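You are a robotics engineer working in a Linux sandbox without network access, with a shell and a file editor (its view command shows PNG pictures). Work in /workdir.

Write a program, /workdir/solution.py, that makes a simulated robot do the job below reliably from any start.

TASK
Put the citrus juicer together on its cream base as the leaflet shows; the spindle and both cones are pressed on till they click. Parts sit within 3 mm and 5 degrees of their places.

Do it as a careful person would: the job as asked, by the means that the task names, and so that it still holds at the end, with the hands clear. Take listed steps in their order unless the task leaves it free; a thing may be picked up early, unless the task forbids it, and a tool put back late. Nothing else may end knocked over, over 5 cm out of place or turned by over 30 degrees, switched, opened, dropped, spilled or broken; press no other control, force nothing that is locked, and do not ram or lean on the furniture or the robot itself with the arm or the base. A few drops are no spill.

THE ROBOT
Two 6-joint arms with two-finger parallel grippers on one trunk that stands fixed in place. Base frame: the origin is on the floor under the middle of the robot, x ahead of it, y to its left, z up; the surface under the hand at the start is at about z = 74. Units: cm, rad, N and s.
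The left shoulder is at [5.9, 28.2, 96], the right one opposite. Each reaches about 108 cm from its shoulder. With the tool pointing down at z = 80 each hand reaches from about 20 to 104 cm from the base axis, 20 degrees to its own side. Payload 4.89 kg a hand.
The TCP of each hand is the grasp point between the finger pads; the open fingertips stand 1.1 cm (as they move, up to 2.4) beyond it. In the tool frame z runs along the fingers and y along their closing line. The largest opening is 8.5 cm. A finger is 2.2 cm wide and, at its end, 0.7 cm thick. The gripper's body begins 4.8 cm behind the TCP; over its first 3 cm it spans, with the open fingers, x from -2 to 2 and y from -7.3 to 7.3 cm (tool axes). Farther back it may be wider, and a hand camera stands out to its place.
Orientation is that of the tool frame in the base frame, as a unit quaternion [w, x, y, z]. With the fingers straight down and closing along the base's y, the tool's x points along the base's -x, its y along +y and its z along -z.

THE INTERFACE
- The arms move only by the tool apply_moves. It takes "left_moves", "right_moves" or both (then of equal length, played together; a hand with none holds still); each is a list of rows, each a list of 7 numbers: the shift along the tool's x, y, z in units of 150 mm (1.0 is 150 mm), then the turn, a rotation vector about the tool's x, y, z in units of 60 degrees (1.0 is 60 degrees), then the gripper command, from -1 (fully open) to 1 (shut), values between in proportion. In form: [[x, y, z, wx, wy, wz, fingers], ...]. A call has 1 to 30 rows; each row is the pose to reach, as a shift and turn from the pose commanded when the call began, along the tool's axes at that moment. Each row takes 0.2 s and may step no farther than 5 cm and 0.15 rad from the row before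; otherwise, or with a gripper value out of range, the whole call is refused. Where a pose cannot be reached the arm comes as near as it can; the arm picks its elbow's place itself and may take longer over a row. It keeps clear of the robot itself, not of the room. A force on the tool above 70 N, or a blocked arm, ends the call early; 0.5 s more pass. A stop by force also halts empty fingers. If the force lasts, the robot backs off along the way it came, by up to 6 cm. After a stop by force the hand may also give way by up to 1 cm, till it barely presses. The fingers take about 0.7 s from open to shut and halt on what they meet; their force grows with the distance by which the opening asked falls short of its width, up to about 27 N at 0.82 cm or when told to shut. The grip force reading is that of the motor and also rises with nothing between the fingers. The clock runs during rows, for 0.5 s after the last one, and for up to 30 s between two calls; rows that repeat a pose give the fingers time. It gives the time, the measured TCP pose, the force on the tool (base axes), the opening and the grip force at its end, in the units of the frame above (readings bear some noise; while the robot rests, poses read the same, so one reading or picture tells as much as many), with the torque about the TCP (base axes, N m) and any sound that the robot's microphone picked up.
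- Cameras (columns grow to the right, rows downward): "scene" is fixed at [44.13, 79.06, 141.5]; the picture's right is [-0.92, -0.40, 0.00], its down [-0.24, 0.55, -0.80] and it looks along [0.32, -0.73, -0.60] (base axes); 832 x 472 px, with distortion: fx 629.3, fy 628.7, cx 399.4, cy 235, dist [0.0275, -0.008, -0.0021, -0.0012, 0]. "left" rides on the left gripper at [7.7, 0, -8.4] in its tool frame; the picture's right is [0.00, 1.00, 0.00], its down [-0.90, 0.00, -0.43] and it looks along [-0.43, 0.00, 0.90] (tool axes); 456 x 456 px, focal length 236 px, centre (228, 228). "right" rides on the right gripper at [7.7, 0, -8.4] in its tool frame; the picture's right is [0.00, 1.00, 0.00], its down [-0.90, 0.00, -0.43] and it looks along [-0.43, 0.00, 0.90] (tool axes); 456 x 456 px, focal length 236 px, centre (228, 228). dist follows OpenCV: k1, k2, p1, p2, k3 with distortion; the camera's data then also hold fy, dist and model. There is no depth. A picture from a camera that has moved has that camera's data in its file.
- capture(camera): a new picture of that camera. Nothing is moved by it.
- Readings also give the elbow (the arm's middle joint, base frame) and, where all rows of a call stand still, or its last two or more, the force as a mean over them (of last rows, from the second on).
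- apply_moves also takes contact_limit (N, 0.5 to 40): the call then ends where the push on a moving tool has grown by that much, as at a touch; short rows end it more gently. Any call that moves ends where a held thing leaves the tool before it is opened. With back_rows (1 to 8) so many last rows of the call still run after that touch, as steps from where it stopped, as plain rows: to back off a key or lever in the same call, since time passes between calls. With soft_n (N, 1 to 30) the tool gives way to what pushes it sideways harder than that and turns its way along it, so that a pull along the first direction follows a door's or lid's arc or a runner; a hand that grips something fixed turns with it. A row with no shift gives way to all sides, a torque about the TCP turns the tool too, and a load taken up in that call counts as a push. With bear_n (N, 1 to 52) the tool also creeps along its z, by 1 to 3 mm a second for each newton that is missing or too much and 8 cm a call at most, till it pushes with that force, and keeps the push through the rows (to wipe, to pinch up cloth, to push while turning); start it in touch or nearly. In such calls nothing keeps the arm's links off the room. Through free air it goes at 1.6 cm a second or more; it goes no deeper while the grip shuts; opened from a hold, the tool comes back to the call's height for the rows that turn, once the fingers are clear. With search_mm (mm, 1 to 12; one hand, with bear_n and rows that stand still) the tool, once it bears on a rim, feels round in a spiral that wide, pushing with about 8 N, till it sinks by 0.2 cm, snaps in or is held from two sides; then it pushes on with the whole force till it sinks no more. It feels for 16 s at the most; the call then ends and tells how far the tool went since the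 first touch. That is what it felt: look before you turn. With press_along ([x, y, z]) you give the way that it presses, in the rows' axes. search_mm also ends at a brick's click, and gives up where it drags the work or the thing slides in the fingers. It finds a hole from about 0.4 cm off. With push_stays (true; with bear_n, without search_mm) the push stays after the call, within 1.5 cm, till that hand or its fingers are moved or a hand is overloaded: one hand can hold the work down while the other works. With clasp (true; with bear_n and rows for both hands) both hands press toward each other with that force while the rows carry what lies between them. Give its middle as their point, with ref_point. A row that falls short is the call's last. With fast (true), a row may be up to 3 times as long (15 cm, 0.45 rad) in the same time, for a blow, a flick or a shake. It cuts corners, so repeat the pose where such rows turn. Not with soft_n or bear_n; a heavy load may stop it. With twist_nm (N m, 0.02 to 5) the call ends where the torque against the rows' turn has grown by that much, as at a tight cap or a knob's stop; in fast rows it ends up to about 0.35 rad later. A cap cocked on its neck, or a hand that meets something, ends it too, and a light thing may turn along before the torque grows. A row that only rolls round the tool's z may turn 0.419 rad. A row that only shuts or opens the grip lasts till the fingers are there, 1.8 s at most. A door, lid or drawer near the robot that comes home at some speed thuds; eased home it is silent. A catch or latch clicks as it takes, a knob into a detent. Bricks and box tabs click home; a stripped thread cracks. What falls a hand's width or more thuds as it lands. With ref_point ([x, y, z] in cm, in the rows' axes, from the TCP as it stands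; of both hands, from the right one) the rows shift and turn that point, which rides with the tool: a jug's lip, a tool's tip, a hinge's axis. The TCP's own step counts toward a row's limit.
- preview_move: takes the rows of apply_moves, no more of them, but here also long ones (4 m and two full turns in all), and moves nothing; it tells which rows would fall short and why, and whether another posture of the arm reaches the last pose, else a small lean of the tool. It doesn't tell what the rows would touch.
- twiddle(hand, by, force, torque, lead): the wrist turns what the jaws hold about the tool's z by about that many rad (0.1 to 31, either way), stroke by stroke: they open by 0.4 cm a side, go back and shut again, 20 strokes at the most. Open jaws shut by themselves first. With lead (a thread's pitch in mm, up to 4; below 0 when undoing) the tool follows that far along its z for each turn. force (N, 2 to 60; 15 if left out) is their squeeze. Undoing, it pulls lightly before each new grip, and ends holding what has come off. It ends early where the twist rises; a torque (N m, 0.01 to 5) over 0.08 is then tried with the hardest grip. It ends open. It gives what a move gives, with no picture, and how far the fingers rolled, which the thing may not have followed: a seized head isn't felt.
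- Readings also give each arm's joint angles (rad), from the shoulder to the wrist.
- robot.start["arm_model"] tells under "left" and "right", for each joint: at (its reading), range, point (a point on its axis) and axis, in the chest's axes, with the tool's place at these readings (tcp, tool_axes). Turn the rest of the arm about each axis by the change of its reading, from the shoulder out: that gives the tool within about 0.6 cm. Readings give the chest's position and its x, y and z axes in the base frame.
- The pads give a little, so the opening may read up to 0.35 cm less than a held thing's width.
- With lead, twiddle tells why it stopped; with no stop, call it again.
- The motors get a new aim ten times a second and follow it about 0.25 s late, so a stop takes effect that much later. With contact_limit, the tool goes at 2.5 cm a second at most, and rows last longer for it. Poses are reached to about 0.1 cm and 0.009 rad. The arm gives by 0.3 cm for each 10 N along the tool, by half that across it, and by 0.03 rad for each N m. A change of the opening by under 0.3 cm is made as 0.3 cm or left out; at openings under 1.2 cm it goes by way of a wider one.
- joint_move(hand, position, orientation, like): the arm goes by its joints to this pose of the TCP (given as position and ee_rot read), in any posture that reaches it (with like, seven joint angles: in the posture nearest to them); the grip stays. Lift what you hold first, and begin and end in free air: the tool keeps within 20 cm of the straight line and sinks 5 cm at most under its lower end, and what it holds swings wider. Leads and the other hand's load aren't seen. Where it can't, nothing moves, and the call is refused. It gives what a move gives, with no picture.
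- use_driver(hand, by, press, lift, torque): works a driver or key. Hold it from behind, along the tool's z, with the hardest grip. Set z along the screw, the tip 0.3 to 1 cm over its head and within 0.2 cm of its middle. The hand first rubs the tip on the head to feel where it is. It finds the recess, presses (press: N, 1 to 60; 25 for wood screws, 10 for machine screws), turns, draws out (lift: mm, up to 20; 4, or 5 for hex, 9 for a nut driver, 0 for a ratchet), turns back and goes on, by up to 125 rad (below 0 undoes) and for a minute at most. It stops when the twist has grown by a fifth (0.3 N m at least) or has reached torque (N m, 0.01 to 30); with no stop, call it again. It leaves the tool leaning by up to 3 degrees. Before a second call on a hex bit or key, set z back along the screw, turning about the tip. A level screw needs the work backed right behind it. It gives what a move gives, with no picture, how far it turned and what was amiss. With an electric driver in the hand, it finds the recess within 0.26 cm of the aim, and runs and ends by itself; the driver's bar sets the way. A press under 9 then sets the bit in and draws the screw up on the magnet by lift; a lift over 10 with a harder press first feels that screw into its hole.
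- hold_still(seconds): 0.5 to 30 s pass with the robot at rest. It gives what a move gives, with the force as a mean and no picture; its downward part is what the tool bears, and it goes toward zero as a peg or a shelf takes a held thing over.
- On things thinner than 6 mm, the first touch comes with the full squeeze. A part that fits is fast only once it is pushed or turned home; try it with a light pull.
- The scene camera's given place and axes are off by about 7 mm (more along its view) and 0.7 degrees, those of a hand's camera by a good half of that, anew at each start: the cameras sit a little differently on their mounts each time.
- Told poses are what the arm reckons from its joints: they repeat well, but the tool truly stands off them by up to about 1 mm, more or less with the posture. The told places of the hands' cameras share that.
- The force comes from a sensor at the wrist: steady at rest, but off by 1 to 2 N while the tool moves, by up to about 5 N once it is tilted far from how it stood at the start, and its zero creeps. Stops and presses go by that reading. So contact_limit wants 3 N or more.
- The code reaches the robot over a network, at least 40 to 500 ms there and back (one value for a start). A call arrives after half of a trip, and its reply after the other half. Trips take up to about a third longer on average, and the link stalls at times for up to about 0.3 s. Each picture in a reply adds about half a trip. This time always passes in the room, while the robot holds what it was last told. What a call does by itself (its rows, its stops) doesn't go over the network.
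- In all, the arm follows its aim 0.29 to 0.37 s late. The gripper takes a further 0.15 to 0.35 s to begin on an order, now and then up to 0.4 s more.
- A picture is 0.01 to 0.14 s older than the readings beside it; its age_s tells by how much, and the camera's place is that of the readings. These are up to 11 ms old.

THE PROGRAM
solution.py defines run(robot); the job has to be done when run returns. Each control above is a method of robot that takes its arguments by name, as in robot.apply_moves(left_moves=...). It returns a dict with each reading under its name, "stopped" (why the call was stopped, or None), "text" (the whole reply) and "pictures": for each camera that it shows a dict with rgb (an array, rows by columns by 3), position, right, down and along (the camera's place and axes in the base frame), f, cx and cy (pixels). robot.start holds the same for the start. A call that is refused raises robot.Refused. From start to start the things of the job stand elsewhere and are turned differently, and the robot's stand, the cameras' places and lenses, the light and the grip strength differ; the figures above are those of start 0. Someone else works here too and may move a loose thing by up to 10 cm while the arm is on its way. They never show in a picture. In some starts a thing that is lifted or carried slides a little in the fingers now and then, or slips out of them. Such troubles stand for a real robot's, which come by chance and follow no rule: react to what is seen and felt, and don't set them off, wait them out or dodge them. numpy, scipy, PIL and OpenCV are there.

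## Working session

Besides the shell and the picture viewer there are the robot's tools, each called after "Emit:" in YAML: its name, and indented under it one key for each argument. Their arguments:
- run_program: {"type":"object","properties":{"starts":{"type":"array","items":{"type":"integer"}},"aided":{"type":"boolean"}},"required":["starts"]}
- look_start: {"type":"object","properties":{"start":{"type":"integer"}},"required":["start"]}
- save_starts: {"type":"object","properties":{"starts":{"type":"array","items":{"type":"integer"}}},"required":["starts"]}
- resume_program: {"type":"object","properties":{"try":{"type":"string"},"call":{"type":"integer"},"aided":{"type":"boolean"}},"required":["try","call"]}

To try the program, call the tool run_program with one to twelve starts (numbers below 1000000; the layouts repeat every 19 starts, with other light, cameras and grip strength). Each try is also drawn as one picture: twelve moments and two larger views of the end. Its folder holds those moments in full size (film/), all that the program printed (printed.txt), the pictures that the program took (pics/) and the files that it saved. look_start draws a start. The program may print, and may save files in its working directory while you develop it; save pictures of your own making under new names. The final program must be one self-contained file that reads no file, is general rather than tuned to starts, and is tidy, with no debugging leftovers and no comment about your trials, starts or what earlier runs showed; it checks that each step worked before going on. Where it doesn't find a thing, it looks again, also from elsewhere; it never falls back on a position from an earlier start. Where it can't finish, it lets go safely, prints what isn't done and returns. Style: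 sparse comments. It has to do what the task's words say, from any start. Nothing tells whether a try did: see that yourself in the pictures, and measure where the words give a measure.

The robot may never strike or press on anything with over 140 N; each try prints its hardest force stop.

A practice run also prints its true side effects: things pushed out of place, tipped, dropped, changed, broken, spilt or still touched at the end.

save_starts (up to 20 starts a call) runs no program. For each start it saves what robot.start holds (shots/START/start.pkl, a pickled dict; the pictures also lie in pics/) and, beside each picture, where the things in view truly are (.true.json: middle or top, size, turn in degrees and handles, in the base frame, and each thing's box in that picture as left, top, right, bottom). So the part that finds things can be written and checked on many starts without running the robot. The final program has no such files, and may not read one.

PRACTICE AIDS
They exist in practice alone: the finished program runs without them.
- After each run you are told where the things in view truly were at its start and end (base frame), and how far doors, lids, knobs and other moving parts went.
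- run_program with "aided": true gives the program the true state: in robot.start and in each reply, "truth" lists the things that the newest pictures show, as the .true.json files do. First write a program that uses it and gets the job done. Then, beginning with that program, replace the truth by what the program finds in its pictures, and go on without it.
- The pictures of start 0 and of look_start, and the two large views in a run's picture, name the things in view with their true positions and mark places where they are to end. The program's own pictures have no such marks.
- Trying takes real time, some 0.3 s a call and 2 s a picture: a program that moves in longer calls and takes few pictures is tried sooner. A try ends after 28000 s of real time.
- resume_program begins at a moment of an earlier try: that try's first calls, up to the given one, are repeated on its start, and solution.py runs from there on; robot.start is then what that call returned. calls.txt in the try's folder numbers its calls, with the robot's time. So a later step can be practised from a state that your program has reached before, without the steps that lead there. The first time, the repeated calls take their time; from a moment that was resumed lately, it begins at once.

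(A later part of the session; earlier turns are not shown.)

View /workdir/tmp/m.png

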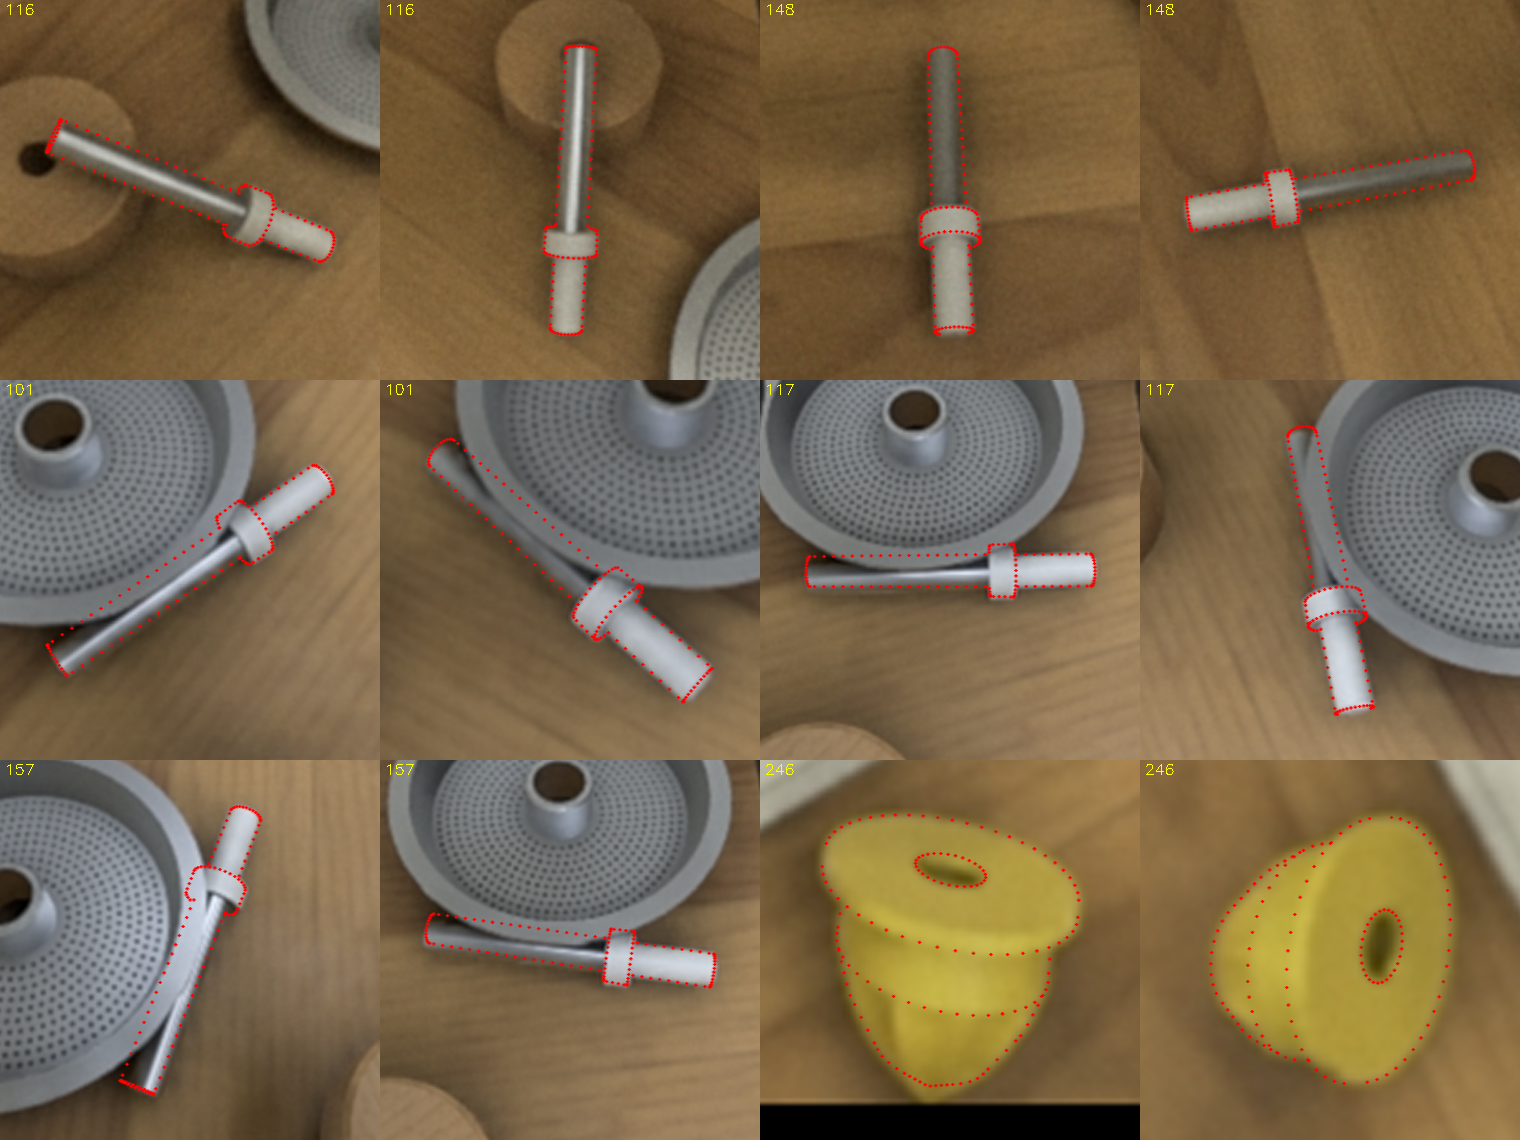

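```bash
cd /workdir && ls src tmp && wc -l src/* && cat build.sh drop.sh && cat src/a_geom.py src/b_parts.py
```

```text
src:
a_geom.py
b_parts.py
c_vision.py
d_fit.py
e_find.py
f_arm.py
g_room.py
h_job.py
z_dev.py
z_drop.txt

tmp:
acc.py
askew.py
bundle.pkl
bundle.py
c0.png
c1.png
c2.png
cal0.py
col.py
cone.py
crop.py
det.py
det2.pkl
det2.py
dev.py
drops.py
ed.py
ends.py
exam.py
fs.py
grip.py
han.py
han2.py
handfit.py
hough.py
jugfit.py
jugfit2.py
jugfit3.py
lay.py
leaf.png
lidfit.py
loc.py
m.png
maps.py
mont.py
mounts.pkl
moves.py
ov.py
ov0.png
ov1.png
ov1.py
pics.py
plans.py
prof
prof.py
prof2.py
setshapes.py
show.py
side.png
slide.py
stackfit.py
stats.pkl
stats.py
stats2.py
surveys.py
t1.py
t2.py
t3.py
t4.py
t5.py
t6.py
tr2.py
trace.py
track.py
under.png
  105 src/a_geom.py
  163 src/b_parts.py
   79 src/c_vision.py
   86 src/d_fit.py
  190 src/e_find.py
  118 src/f_arm.py
  194 src/g_room.py
  406 src/h_job.py
   33 src/z_dev.py
   19 src/z_drop.txt
 1393 total
#!/bin/bash
cd /workdir
cat src/[a-y]_*.py > solution.py
[ "$1" = dev ] && cat src/z_dev.py >> solution.py
python3 -m py_compile solution.py && wc -l solution.py
#!/bin/bash
cd /workdir; ./build.sh dev; sed "s/{PLAN}/$1/" src/z_drop.txt >> solution.py; python3 -m py_compile solution.py
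"""Assembles the citrus juicer with two arms, guided by the hand cameras and the wrist force."""
from contextlib import suppress
from copy import copy
from dataclasses import dataclass
from itertools import cycle, islice, product

import cv2
import numpy as np
from scipy.optimize import least_squares
from scipy.spatial.transform import Rotation

TABLE = 74.0
UP = np.array([0.0, 0.0, 1.0])
OPENING = 1.8  # how much wider than a part the fingers stand before they take it
HAND_CAMERA = np.array([8.2, 0.0, -10.1])


def unit(v):
    return v / np.maximum(np.linalg.norm(v, axis=-1, keepdims=True), 1e-9)


def turn(vector):
    return Rotation.from_rotvec(vector).as_matrix()


def circle(degrees):
    """Level unit vectors with these headings."""
    angle = np.radians(degrees)
    return np.stack([np.cos(angle), np.sin(angle), 0.0 * angle], -1)


def wrap(degrees):
    return (degrees + 180) % 360 - 180


def heading(v):
    return np.degrees(np.arctan2(v[..., 1], v[..., 0]))


def level(v):
    return v * [1, 1, 0]


def pointing(yaw, lean=0.0):
    """Tool axes with the fingers down, leaning by `lean` degrees toward the heading `yaw`."""
    return Rotation.from_euler("ZY", [yaw, 180 - lean], degrees=True).as_matrix()


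@dataclass
class Pose:
    p: np.ndarray
    R: np.ndarray

    def __matmul__(self, other):
        if isinstance(other, Pose):
            return Pose(self @ other.p, self.R @ other.R)
        return self.p + np.asarray(other) @ self.R.T

    def __add__(self, shift):
        return Pose(self.p + shift, self.R)

    def __sub__(self, shift):
        return Pose(self.p - shift, self.R)

    @property
    def inverse(self):
        return Pose(-self.R.T @ self.p, self.R.T)

    @property
    def tilt(self):
        return np.degrees(np.arccos(np.clip(self.R[2, 2], -1, 1)))


def upright(x, y, z=TABLE, yaw=0.0):
    return Pose(np.array([x, y, z], float), turn(UP * np.radians(yaw)))


def tipped(place, tilt, azimuth):
    """A pose whose z leans by `tilt` toward `azimuth`, with its y level."""
    return Pose(place, Rotation.from_euler("ZY", [azimuth, tilt], degrees=True).as_matrix())


def fingertip(gap):
    """How far the fingertips stand beyond the TCP at this opening."""
    return float(np.interp(gap, [1.2, 2.6, 4, 5.5, 7, 8.5], [2.43, 2.4, 2.28, 2.03, 1.65, 1.1]))


def finger_hulls(gap):
    """Corners of the convex pieces of the fingers and palm, in the tool frame."""
    y, z = gap / 2, fingertip(gap)
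    pad = [(y, z), (y + 0.7, z), (y + 1.45, z - 0.6), (y + 1.45, z - 3.9), (y, z - 3.9)]
    link = [(y, z - 3.5), (y + 1.5, z - 3.4), (y + 3.3, z - 4.3), (7.3, -7.0), (7.3, -9.0), (0.5, -8.0)]
    palm = [(0, -4.8), (2.0, -4.8), (3.8, -8.0), (0, -9.0)]
    return [np.array([(sx * half, sy * a, b) for a, b in outline for sx in (-1, 1)])
            for outline, half in ((pad, 1.15), (link, 1.9), (palm, 1.9)) for sy in (-1, 1)]


def hand_balls(gap):
    """Balls (x, y, z, radius) that fill the gripper, its camera and the wrist, in the tool frame."""
    y, z = gap / 2, fingertip(gap)
    finger = [(-0.6, y + 0.45, z - 0.55, 0.55), (0.6, y + 0.45, z - 0.55, 0.55), (0, y + 0.6, z - 1.8, 1.1),
              (0, y + 1.0, z - 3.3, 1.3), (0, y + 1.7, z - 5.3, 1.9), (0, 4.4 + 0.13 * gap, -7.5, 2.2)]
    body = [(0, 0, -7, 2.5), (-4.4, 0, -10.4, 2.3), (5.5, 0, -11.5, 1.8), (*HAND_CAMERA, 2.8)]
    wrist = [(0, 0, -11, 4), (0, 0, -15, 4.2), (0, 0, -20, 4.6), (0, 0, -25, 5)]
    return np.vstack([finger, np.array(finger) * [1, -1, 1, 1], body, wrist])


FACES = circle(np.arange(-90, 91, 15))[:, :2]


class Shape:
    """A solid of revolution. Outline corners are (radius, height), with a third item where they show as a ring."""

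    def __init__(self, outline, clear=False, bowl=False, lines=()):
        self.corners = np.array([corner[:2] for corner in outline], float)
        self.rings = [i for i, corner in enumerate(outline) if len(corner) > 2]
        self.clear, self.bowl = clear, bowl
        self.lines = np.array(lines, float).reshape(-1, 2, 3)
        ends = self.lines.reshape(-1, 3)
        spokes = np.column_stack([np.hypot(ends[:, 0], ends[:, 1]), ends[:, 2]])
        self.hull = np.vstack([self.corners, spokes, spokes * [1, 0]])
        self.radius, self.height = self.hull.max(0)

    def distance(self, points, hollow=False):
        """How far each point is from the convex hull at the least; with `hollow`, from the walls of a bowl."""
        flat = np.stack([np.hypot(points[..., 0], points[..., 1]), points[..., 2]], -1)
        if not (hollow and self.bowl):
            return (flat @ FACES.T - (self.hull @ FACES.T).max(0)).max(-1)
        away, walls = flat[..., None, :] - self.corners[:-1], np.diff(self.corners, axis=0)
        shares = np.clip((away * walls).sum(-1) / (walls * walls).sum(-1), 0, 1)
        return np.linalg.norm(away - shares[..., None] * walls, axis=-1).min(-1)

    def cloud(self):
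        """Points spread over the rims and the underside."""
        rims = [self.hull[i] for i in set((self.hull @ FACES[::2].T).argmax(0))]
        rims += [(r, 0) for r in np.arange(0, self.radius - 1.5, 2)]
        return np.vstack([r * circle(np.linspace(0, 360, int(2 + 3 * r), endpoint=False)) + z * UP for r, z in rims])

    def hides(self, points, eye):
        """Whether the solid lies between each point and the eye."""
        if self.clear:
            return np.zeros(len(points), bool)
        ray = eye - points
        rise = np.where(np.abs(ray[:, 2:]) < 1e-3, 1e-3, ray[:, 2:])
        (r, z), (dr, dz) = self.corners[:-1].T, np.diff(self.corners, axis=0).T
        s0, s1 = (z - points[:, 2:]) / rise, dz / rise
        h0, h1 = points[:, None, :2] + s0[..., None] * ray[:, None, :2], s1[..., None] * ray[:, None, :2]
        a, b, c = (h1 * h1).sum(2) - dr * dr, (h0 * h1).sum(2) - r * dr, (h0 * h0).sum(2) - r * r
        a = np.where(np.abs(a) < 1e-9, 1e-9, a)
        square = b * b - a * c
        u = (np.array([-1, 1])[:, None, None] * np.sqrt(np.abs(square)) - b) / a
        ahead = (s0 + u * s1) * np.linalg.norm(ray, axis=1, keepdims=True) > 0.12
        return ((square > 0) & (u >= 0) & (u <= 1) & ahead).any((0, 2))

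    def edges(self, eye):
        """Points and tangents of the rings and contours that an eye at this place sees."""
        points, tangents = [], []
        faces = np.diff(self.corners, axis=0)
        for i, (r, z) in enumerate(self.corners[1:-1], 1):
            angles = np.linspace(0, 360, int(22 + 10 * r), endpoint=False)
            if i not in self.rings:
                out = circle(angles) @ eye - r
                below, above = (dz * out - dr * (eye[2] - z) > 0 for dr, dz in faces[i - 1:i + 1])
                angles = angles[(below != above) & (r > 0.8 * self.corners[self.corners[:, 1] >= z, 0].max())]
            points.append(r * circle(angles) + z * UP)
            tangents.append(circle(angles + 90))
        lines = list(self.lines)
        away, bearing = np.hypot(*eye[:2]), np.degrees(np.arctan2(eye[1], eye[0]))
        for (r, z), (dr, dz) in zip(self.corners, faces):
            cosine = (r + dr / dz * (eye[2] - z)) / max(away, 1e-3) if dz > 0.35 else 1
            if abs(cosine) < 0.9:
                for side in circle(bearing + np.array([-1, 1]) * np.degrees(np.arccos(cosine))):
                    lines.append((r * side + z * UP, (r + dr) * side + (z + dz) * UP))
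        for a, b in lines:
            count = int(2 + 2.5 * np.linalg.norm(b - a))
            points.append(a + (np.arange(count)[:, None] + 0.5) / count * (b - a))
            tangents.append(np.tile(unit(b - a), (count, 1)))
        points, tangents = np.vstack(points), np.vstack(tangents)
        seen = ~self.hides(points, eye)
        return points[seen], tangents[seen]


class Group:
    """Shapes that are fitted as one, each with its pose in the group."""

    def __init__(self, members):
        self.members = members

    def edges(self, eye):
        points, tangents = [], []
        for shape, pose in self.members:
            own, along = shape.edges(pose.inverse @ eye)
            points.append(pose @ own)
            tangents.append(along @ pose.R.T)
        points, tangents = np.vstack(points), np.vstack(tangents)
        seen = ~hidden(points, eye, self.members)
        return points[seen], tangents[seen]


def hidden(points, eye, solids):
    covered = np.zeros(len(points), bool)
    for shape, pose in solids:
        covered |= shape.hides(pose.inverse @ points, pose.inverse @ eye)
    return covered


RING = True
BLADE = np.array([[(1.5, side, 2.25), (4.7, side, 2.25)] for side in (-0.16, 0.16)])
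SHAPES = {
    "base": Shape([(0, 0), (7.3, 0), (7.23, 3.92, RING), (7, 5.95), (6.52, 6.81), (1.13, 6.88, RING),
                   (1.17, 8.98, RING), (0.78, 9.21, RING), (0.72, 9.07), (0.65, 7), (0, 7)]),
    "jug": Shape([(1.22, 0), (5.93, 0, RING), (6.82, 6.44, RING), (6.51, 6.46, RING), (5.88, 0.14), (1.54, 0.4),
                  (1.55, 2.94, RING), (1.24, 2.94, RING), (1.22, 0)], clear=True, bowl=True),
    "spindle": Shape([(0, 0), (0.58, 0, RING), (0.61, 6.9), (0.98, 6.91), (1.01, 7.78, RING), (0.61, 7.78),
                      (0.61, 10.73, RING), (0, 10.9)]),
    "sieve": Shape([(1.1, 0), (5.76, 0), (6.1, 2.28), (6.92, 2.21), (6.93, 2.25, RING), (6.09, 2.26, RING),
                    (5.56, 0.36, RING), (1.42, 0.5), (1.29, 2.47), (1.06, 2.46, RING), (1.1, 0)], bowl=True),
    "basket": Shape([(1.5, 0), (5.1, 0), (5.7, 1.65), (6.89, 1.41), (6.9, 3.36, RING), (6.58, 3.36, RING), (6.5, 2.3),
                     (5.63, 1.77, RING), (5, 0.37, RING), (1.73, 0.6), (1.72, 2.8), (1.46, 2.47, RING), (1.5, 0)],
                    bowl=True),
    "paddle": Shape([(0.65, 1.8), (1.2, 1.8), (1.21, 3.2, RING), (0.64, 3.2, RING), (0.65, 1.8)],
                    lines=[BLADE @ turn(UP * np.radians(angle)).T for angle in (0, 120, 240)]),
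    "small cone": Shape([(0, 1.6), (0.7, 1.6), (0.75, 0, RING), (2.7, 0), (2.71, 0.3, RING), (2.19, 0.28, RING),
                         (2.22, 1.5, RING), (1.88, 2.25), (1.18, 3.12), (0, 3.76)]),
    "large cone": Shape([(0, 3), (2.3, 1.4), (2.3, 0, RING), (2.92, 0), (2.92, 2.06), (2.41, 3.27), (1.63, 4.25),
                         (0, 5.67)]),
    "lid": Shape([(6.3, 0), (6.3, 0.8), (7.37, 0.99), (7.37, 1.02, RING), (6.81, 1.4), (5.89, 5.9, RING), (3.46, 8.07),
                  (1.08, 7.89, RING), (1.3, 9.82, RING), (0, 10)]),
    "block": Shape([(0, 0), (3.49, 0), (3.49, 3.17, RING), (0.73, 3.27, RING), (0.75, 0.6), (0, 0.6)]),
    "handle": Shape([(0, 1.2), (1.3, 1.2), (1.3, 6.0), (0, 6.0)], clear=True),
}
HANDLE_PLACES = [upright(r, 0, 0) for r in (7.8, 9.9)]
HANDLE_BAR = np.array([(8.0, 5.0), (8.8, 5.0), (9.6, 4.8), (10.3, 4.1)])
IN_BLOCK = upright(0, 0, 0.6)


@dataclass(frozen=True)
class Part:
    colour: tuple  # brightness, warmth and greenness, each against the counter's wood
    probes: tuple  # rings (radius, height) where that colour shows from above
    contrast: float  # least edge strength of a true outline
    seat: float = 0.0  # height of the foot above the counter, once assembled
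    leeway: float = 0.0  # if it comes to rest farther above its seat than this, it has caught on a rim
    tips: float = 0.0  # height of the fingertips above the foot, when gripped
    width: float = 0.0  # width at the grip
    clicks: bool = False
    period: int = 0  # turn after which it looks the same again; 0 if it is round
    tumbles: tuple = (10, 22)  # tilts at which it can come to lie or lean
    sway: tuple = (0, 0.02, 0)  # how far it tends to swing between the pads


PARTS = {
    "base": Part((0.53, -0.17, 0.01), ((3, 7), (5.5, 7)), 0.42),
    "jug": Part((0.0, -0.12, 0.0), ((3.2, 3), (5, 5)), 0.2, 7.0, 1.0, 0.8, 3.1, period=360, sway=(0, 0.01, 0)),
    "spindle": Part((0.46, -0.19, 0.0), ((0.2, 10.5), (0.7, 7.7)), 0.28, 7.0, 1.1, 8.05, 1.2, True,
                    tumbles=(55, 70, 87, 105, 120)),
    "sieve": Part((0.15, -0.19, 0.0), ((3.5, 0.5), (6.4, 2.5)), 0.4, 11.5, 0.8, 0.8, 2.75),
    "basket": Part((-0.15, 0.11, -0.06), ((3.5, 0.6), (6, 2.3)), 0.38, 12.3, 0.7, 0.85, 3.5),
    "paddle": Part((-0.14, -0.13, 0.29), ((0.92, 3.25),), 0.27, 13.0, 0.8, 2.35, 2.35, period=120,
                   sway=(0, 0.02, 0.03)),
    "small cone": Part((0.2, 0.05, 0.14), ((0.8, 3), (1.7, 1.8)), 0.3, 16.3, 0.8, 0.45, 4.3, True,
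                       tumbles=(25, 110, 135)),
    "large cone": Part((0.5, -0.19, 0.0), ((1, 4.5), (2.2, 2.5)), 0.42, 16.6, 0.7, 0.35, 5.7, True,
                       tumbles=(25, 95, 125)),
    "lid": Part((0.13, -0.16, 0.01), ((3, 8), (5, 6)), 0.33, 14.9, 0.55, 8.5, 2.5, sway=(0.025, 0.025, 0)),
}
ORDER = list(PARTS)[1:]
LEAFLET_HEADING = -90
```

```bash
cd /workdir && cat src/h_job.py
```

```text
VEERS = (0, 35, -35)
FEELERS = np.vstack([np.zeros(3), 0.11 * circle(np.arange(0, 360, 60)), 0.24 * circle(np.arange(15, 360, 30))])


@dataclass
class Load:
    name: str
    arm: Arm
    held: Pose  # the part in the tool's frame
    origin: Pose  # where it was taken from


class Job:
    def __init__(self, robot):
        self.arms = [Arm(robot, "left"), Arm(robot, "right")]
        self.room = Room()
        self.load = None
        self.clicked = set()
        self.veers = cycle(VEERS)

    # Moving about

    def nearest_arms(self, place):
        return sorted(self.arms, key=lambda arm: np.linalg.norm(arm.shoulder - place))

    def travel(self, arm, goal):
        for other in self.arms:
            if other is not arm and np.linalg.norm(other.pose.p - other.rest.p) > 2:
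                self.follow(other, other.rest)
        self.follow(arm, goal)

    def follow(self, arm, goal):
        balls, without, step = hand_balls(arm.gap), (), 4.0
        if self.load and self.load.arm is arm:
            name = self.load.name
            points = SHAPES[name].cloud()
            if name == "jug":
                points = np.vstack([points] + [place @ SHAPES["handle"].cloud() for place in HANDLE_PLACES])
            balls = np.vstack([balls, np.pad(self.load.held @ points, ((0, 0), (0, 1)))])
            without, step = (name,), 2.5
        for pose in self.room.route(arm, goal, balls, without):
            if len(arm.between(arm.pose, pose, 0.3)) > 1:
                arm.go(pose, step)

    # Finding things

    def survey(self):
        self.arms[1].go(self.arms[1].rest)
        views = []
        for arm in self.arms:
            views += self.calibrate(arm)
            arm.go(arm.pose + (104 - arm.pose.p[2]) * UP + 8 * unit(level(arm.shoulder - arm.pose.p)))
            arm.go(arm.rest)
        for name in sorted(ORDER, key=lambda name: -PARTS[name].contrast):
            self.enter(views, name, spot(views, name, self.room.around(name)))
        self.room.map_counter(views)
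        for name in ORDER:
            if name not in self.room.poses and not any(self.find(name, self.room.seat(name).p, veer) for veer in VEERS):
                raise Unfinished(f"the {name} is not to be found")

    def calibrate(self, arm):
        """Looks over the counter, then at the base from all sides to learn how the camera sits."""
        for veer in (0, 0, *VEERS):
            views = []
            for pose in arm.viewpoints(veer):
                arm.go(pose)
                views.append(arm.look())
            base = spot(views, "base", [])
            if base is None:
                continue
            close = [max(views, key=lambda view: support(view, SHAPES["base"], base)[1])]
            for roll, lean, height in ((0, 0, 27), (-100, 0, 17), (0, 20, 17), (60, 0, 15), (135, 0, 24)):
                yaw = heading(base.p - arm.shoulder) + roll * arm.side
                arm.go(arm.leaning(Pose(base.p + height * UP, pointing(yaw)), lean))
                close.append(arm.look())
            result = calibrate(close, base)
            if result:
                arm.mount, self.room.poses["base"] = result
                for view in views:
                    view.mount = arm.mount
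                return views
        raise Unfinished("the base is not to be found")

    def enter(self, views, name, pose):
        """Notes where a part was seen, if it was."""
        if pose is None:
            return False
        if name == "spindle" and pose.tilt < 20 and pose.p[2] > TABLE + 0.4:
            self.room.poses["block"] = pose @ IN_BLOCK.inverse
        self.room.poses[name] = with_handle(views, pose) if name == "jug" else pose
        return True

    def look_from(self, arm, pose):
        self.travel(arm, pose)
        if arm.command > -1:
            arm.grip(8.5)
        return arm.look()

    def find(self, name, near, veer=0):
        """Searches the counter for a part, beginning near this place."""
        room = self.room
        for arm in self.nearest_arms(near):
            for pose in sorted(arm.viewpoints(veer), key=lambda pose: np.linalg.norm(pose.p + [4, 0, 0] - near)):
                with suppress(Mishap):
                    views = [self.look_from(arm, pose)]
                    rough = spot(views, name, room.around(name)) or spot_askew(views, name, room.solids())
                    if self.enter(views, name, rough) and self.examine(name, veer):
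                        return True
                room.poses.pop(name, None)
        return False

    def examine(self, name, veer):
        """Makes sure of how a part rests, with two looks from close by."""
        room = self.room
        place = middle(name, room.poses[name]).p
        arm = self.nearest_arms(place)[0]
        views = [self.look_from(arm, room.vantage(arm, place, 10 + SHAPES[name].radius, veer + side))
                 for side in (-40, 40)]
        del room.poses[name]
        standing, askew = spot(views, name, room.around(name)), spot_askew(views, name, room.solids())
        if standing and askew and askew.tilt > 3:
            level_fit, askew_fit = (evidence(views, SHAPES[name], pose, room.solids()) for pose in (standing, askew))
            standing = standing if askew_fit < 1.2 * level_fit else None
        return self.enter(views, name, standing or askew)

    def find_stack(self, top, veer):
        """Finds the stack again, wherever it has been shifted, and returns a view of it from close above."""
        room = self.room
        arm = self.nearest_arms(room.poses["base"].p)[0]
        for height, spread in ((36, 11), (max(top, 17) + 8, 1)):
            place = room.poses["base"].p + height * UP
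            view = self.look_from(arm, arm.leaning(Pose(place, pointing(heading(place - arm.shoulder) + veer))))
            self.sight_stack(view, spread, 0.1)
        return view

    def find_again(self, name):
        """Looks for a part on the stack and on the counter, first where it was last known to be."""
        room = self.room
        last = room.poses.pop(name, room.poses["base"])
        for veer in islice(self.veers, 3):
            view = self.find_stack(PARTS[name].seat + SHAPES[name].height, veer)
            on_top = spot_on_top(view, name, room.seat(name), room.solids())
            if not (on_top and room.on_stack(last)) and self.find(name, last.p, veer):
                return
            if on_top:
                room.poses[name] = on_top
                return
        raise Unfinished(f"the {name} is not to be found")

    def sight(self, arm, name):
        """Measures a loose part from close by."""
        view, guess, cover = arm.look(), self.room.poses[name], self.room.solids((name,))
        spin = 0.1 * (name == "paddle")
        if guess.tilt > 3 or self.room.on_stack(guess):
            guess = search(view, SHAPES[name], guess, middle(name, guess), [0.8, 0.8, 0, 0, 0, 0.1], cover)
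            frame = Pose(middle(name, guess).p, guess.R)
            pose = track(view, name, guess, np.zeros(6), [0.3, 0.3, 0.3, 0.05, 0.05, spin], cover, frame)
        else:
            tilt = 0.02 * (name == "spindle")
            pose = track(view, name, guess, [1, 1, 0, 0, 0, spin], [0.7, 0.7, 0.05, tilt, tilt, spin], cover)
        if pose is None:
            raise Mishap("it is not where it was")
        self.room.poses[name] = pose

    def sight_stack(self, view, spread, contrast=0.18):
        room = self.room
        shape, base, cover = room.stack_shape(), room.poses["base"], room.solids((*room.stack, "lid"))
        pose = search(view, shape, base, base, [spread, spread, 0, 0, 0, 0], cover)
        pose = refine([view], shape, pose, base, [spread, spread, 0, 0, 0, 0], cover, base)
        strength, share = support(view, shape, pose, cover)
        if strength < contrast and (share > 0.3 or not self.load):
            raise Mishap("the base is not where it was")
        room.move_stack(pose)

    def inspect(self, arm, name):
        """Measures how a part sits once the hand has let go of it."""
        room = self.room
        guess, spin = room.poses[name], 0.1 * (name == "paddle")
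        pose = track(arm.look(), name, guess, [0.2, 0.2, 0.5, 0, 0, spin], [0.1, 0.1, 0.4, 0.03, 0.03, spin],
                     room.solids((name,)))
        if pose is None:
            raise Mishap("it is not in its place")
        room.poses[name] = pose

    def seated(self, name):
        pose = self.room.poses[name]
        return np.abs(pose.p - self.room.seat(name).p).max() < 0.35 and pose.tilt < 4

    # Handling

    def pick(self, name, plan):
        arm, part, poses = plan.arm, PARTS[name], self.room.poses
        self.room.tried.append((name, poses[name] @ plan.grasp))
        arm.grip(part.width + OPENING)
        clear = rise(name, poses[name], poses[name] @ plan.grasp) * UP
        self.travel(arm, poses[name] @ plan.grasp + clear + 3 * UP)
        self.sight(arm, name)
        arm.go(poses[name] @ plan.grasp + clear)
        self.sight(arm, name)
        arm.go(poses[name] @ plan.grasp + clear)
        arm.go(poses[name] @ plan.grasp, 0.5, contact_limit=5)
        self.sight(arm, name)
        if np.linalg.norm((poses[name] @ plan.grasp).p - arm.pose.p) > 0.15:
            arm.go(poses[name] @ plan.grasp, 0.3, contact_limit=5)
        arm.grip(0)
        if not -0.4 < arm.gap - part.width < (1.4 if name == "small cone" and poses[name].tilt > 45 else 0.4):
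            raise Mishap("the grip missed")
        held = arm.pose.inverse @ poses[name]
        self.load = Load(name, arm, held + [0, -(held @ (part.tips * UP))[1], 0], poses[name])
        arm.go(arm.pose + self.room.headroom(poses[name]) * UP, 1.0)

    def bring(self, target):
        """Carries the load over the target and measures how it has slid or swung in the hand."""
        load, room = self.load, self.room
        self.travel(load.arm, target @ load.held.inverse + (room.headroom(target) + 0.5) * UP)
        view, tool, sway = load.arm.look(), load.arm.pose, np.array(PARTS[load.name].sway)
        pads = upright(*tool @ ((fingertip(load.arm.gap) - 0.8) * UP), heading(tool.R[:, 1]) - 90)
        pose = track(view, load.name, tool @ load.held - 0.9 * UP, [0, 0, 1.6, *4 * sway], [0.07, 0.05, 1, *sway],
                     frame=pads) or tool @ load.held
        load.held, room.poses[load.name] = tool.inverse @ pose, pose
        return view

    def lower(self, target):
        """Feels the load down, trying round about where it catches, and tells whether it reached the target."""
        arm, part, goal = self.load.arm, PARTS[self.load.name], target @ self.load.held.inverse
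        limit = 4 if SHAPES[self.load.name].radius > 5 else 6
        idle, lowest, misses = arm.force, np.inf, 0
        while misses < len(FEELERS):
            aim = goal + FEELERS[misses]
            arm.go(aim + (arm.pose.p[2] - goal.p[2]) * UP)
            if not arm.move(aim - 1.2 * UP, 0.25, contact_limit=limit) or arm.gap < 0.6 * part.width:
                raise Mishap("it came to rest on nothing")
            if arm.pose.p[2] - goal.p[2] < part.leeway:
                return True
            give = np.clip(0.025 * level(arm.force - idle), -0.1, 0.1)
            if arm.pose.p[2] < lowest - 0.4:
                goal += level(arm.pose.p - goal.p) + give
                lowest, misses = arm.pose.p[2], 0
            else:
                goal += give
                misses += 1
                arm.go(arm.pose + 0.6 * UP)
        return False

    @staticmethod
    def press(arm, force):
        """Pushes down little by little till something clicks, eases off, and returns the force that it came to."""
        start, idle = arm.pose, arm.force
        while not arm.clicked and (arm.force - idle)[2] < force and start.p[2] - arm.pose.p[2] < 1:
            if arm.move(arm.pose - 0.15 * UP):
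                break
        push = max((arm.force - idle)[2], 0)
        arm.move(arm.pose + 0.03 * push * UP)
        return push

    def release(self, target):
        load, self.load = self.load, None
        self.room.poses[load.name] = target
        load.arm.grip(load.arm.gap + 1.5)
        load.arm.go(load.arm.pose + (rise(load.name, target, load.arm.pose) + 1) * UP, 1.5)

    def set_down(self, target):
        """Lowers the load till something bears it, and lets go."""
        arm = self.load.arm
        if not self.lower(target):
            arm.move(arm.pose - 2 * UP, 0.25, contact_limit=4)
        self.release(target)

    def put_on(self, name):
        """Takes the part from where it is to its seat."""
        room, part = self.room, PARTS[name]
        plan = plan_move(room, self.arms, name, room.seat(name))
        if plan is None:
            return self.put_aside(name) or self.make_room(name)
        arm, yaw = plan.arm, heading(plan.target.R[:, 0])
        if not room.on_stack(room.poses[name]) and (plan.target @ plan.grasp).tilt > 140:
            self.travel(arm, plan.target @ plan.grasp + max(room.headroom(plan.target) + 2 - part.tips, 3) * UP)
            self.sight_stack(arm.look(), 1.0)
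        self.pick(name, plan)
        view = self.bring(room.seat(name, yaw))
        self.sight_stack(view, 0.3 if SHAPES[name].radius < 5 else 0.03, 0.04 if name == "jug" else 0.18)
        arm.clicked = False
        if not self.lower(room.seat(name, yaw)):
            raise Mishap("it does not go in")
        if part.clicks:
            self.press(arm, 24)
            if arm.clicked:
                self.clicked.add(name)
        self.release(room.seat(name, yaw))
        self.inspect(arm, name)

    def put_aside(self, name):
        """Moves a part that is hard to take to an open place, and leaves it upright or else handy to take."""
        room = self.room
        place, tilt = room.free_place(name), room.poses[name].tilt
        toward = heading(self.nearest_arms(place)[0].shoulder - place)
        tilts = [87] if name == "spindle" else [0] if tilt < 45 else [20, 35, tilt]
        plans = (plan_move(room, self.arms, name, resting(name, place, tilt, toward)) for tilt in tilts)
        plan = next(filter(None, plans), None)
        if plan is None:
            return False
        self.pick(name, plan)
        self.bring(plan.target)
        self.set_down(plan.target)
        if plan.target.tilt > 5:
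            self.find_again(name)
        return True

    def make_room(self, name):
        neighbour = self.room.neighbour(name)
        if neighbour is None:
            raise Mishap("it cannot be taken from where it is")
        self.persist(neighbour, self.put_aside)

    def push_home(self, name):
        """Presses on the top of a seated part with the closed fingertips."""
        seat = self.room.seat(name)
        arm, top = self.nearest_arms(seat.p)[0], seat.p + SHAPES[name].height * UP
        axes = arm.leaning(Pose(top + 7 * UP, pointing(heading(top - arm.shoulder)))).R
        touch = Pose(top - fingertip(0) * axes[:, 2], axes)
        self.travel(arm, touch + 3.5 * UP)
        self.sight_stack(arm.look(), 0.5)
        arm.grip(0.1)
        touch += self.room.seat(name).p - seat.p
        arm.go(touch + 1.5 * UP)
        arm.clicked = False
        arm.move(touch - 0.6 * UP, 0.2, contact_limit=4)
        # What bears this much without a click is home already.
        if self.press(arm, 40) >= 40 or arm.clicked:
            self.clicked.add(name)
        arm.go(touch + 3.5 * UP)
        arm.grip(6)
        self.inspect(arm, name)

    def free_hands(self):
        """Puts back what is still held, and opens the fingers."""
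        load = self.load
        if load and load.arm.gap > 0.6 * PARTS[load.name].width:
            self.follow(load.arm, load.origin @ load.held.inverse + (self.room.headroom(load.origin) + 1.5) * UP)
            self.set_down(load.origin)
        elif load:
            self.room.poses[load.name] = load.arm.pose @ load.held
        self.load = None
        for arm in self.arms:
            if arm.command > 0.9:
                arm.grip(arm.gap + 1.5)
                arm.move(arm.pose + 4 * UP, 1.5)

    # The job

    def persist(self, name, step):
        """Repeats a step on a part till it reports the end, sorting things out after each mishap."""
        upset = False
        for _ in range(14):
            try:
                if upset:
                    self.free_hands()
                    self.find_again(name)
                upset = False
                if step(name):
                    return
            except Mishap as mishap:
                print(f"{name}: {mishap}")
                upset = True
        raise Unfinished(f"the {name} would not go on")

    def make_handy(self, name):
        """Brings a part forward if the growing stack would bar the way to it."""
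        plan = plan_move(self.room.before(name), self.arms, name, self.room.seat(name))
        if plan and plan.cost < 30:
            return True
        return not self.put_aside(name)

    def install(self, name):
        room = self.room
        if name in self.clicked or (self.seated(name) and not PARTS[name].clicks):
            pose = room.seat(name) if name in self.clicked else room.poses[name]
            room.poses[name] = upright(*pose.p[:2], room.seat(name).p[2], heading(pose.R[:, 0]))
            room.stack.append(name)
        elif self.seated(name):
            self.push_home(name)
        else:
            self.put_on(name)
        return name in room.stack

    def finish(self):
        with suppress(Mishap):
            self.free_hands()
        for arm in self.arms:
            with suppress(Mishap):
                self.follow(arm, arm.rest)


def run(robot):
    job = Job(robot)
    try:
        job.survey()
        for name in ("small cone", "large cone"):
            job.persist(name, job.make_handy)
        for name in ORDER:
            job.persist(name, job.install)
    except (Unfinished, Mishap, robot.Refused) as trouble:
        print(f"Stopped: {trouble}. Not put on: {', '.join(name for name in ORDER if name not in job.room.stack)}.")
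    job.finish()
```

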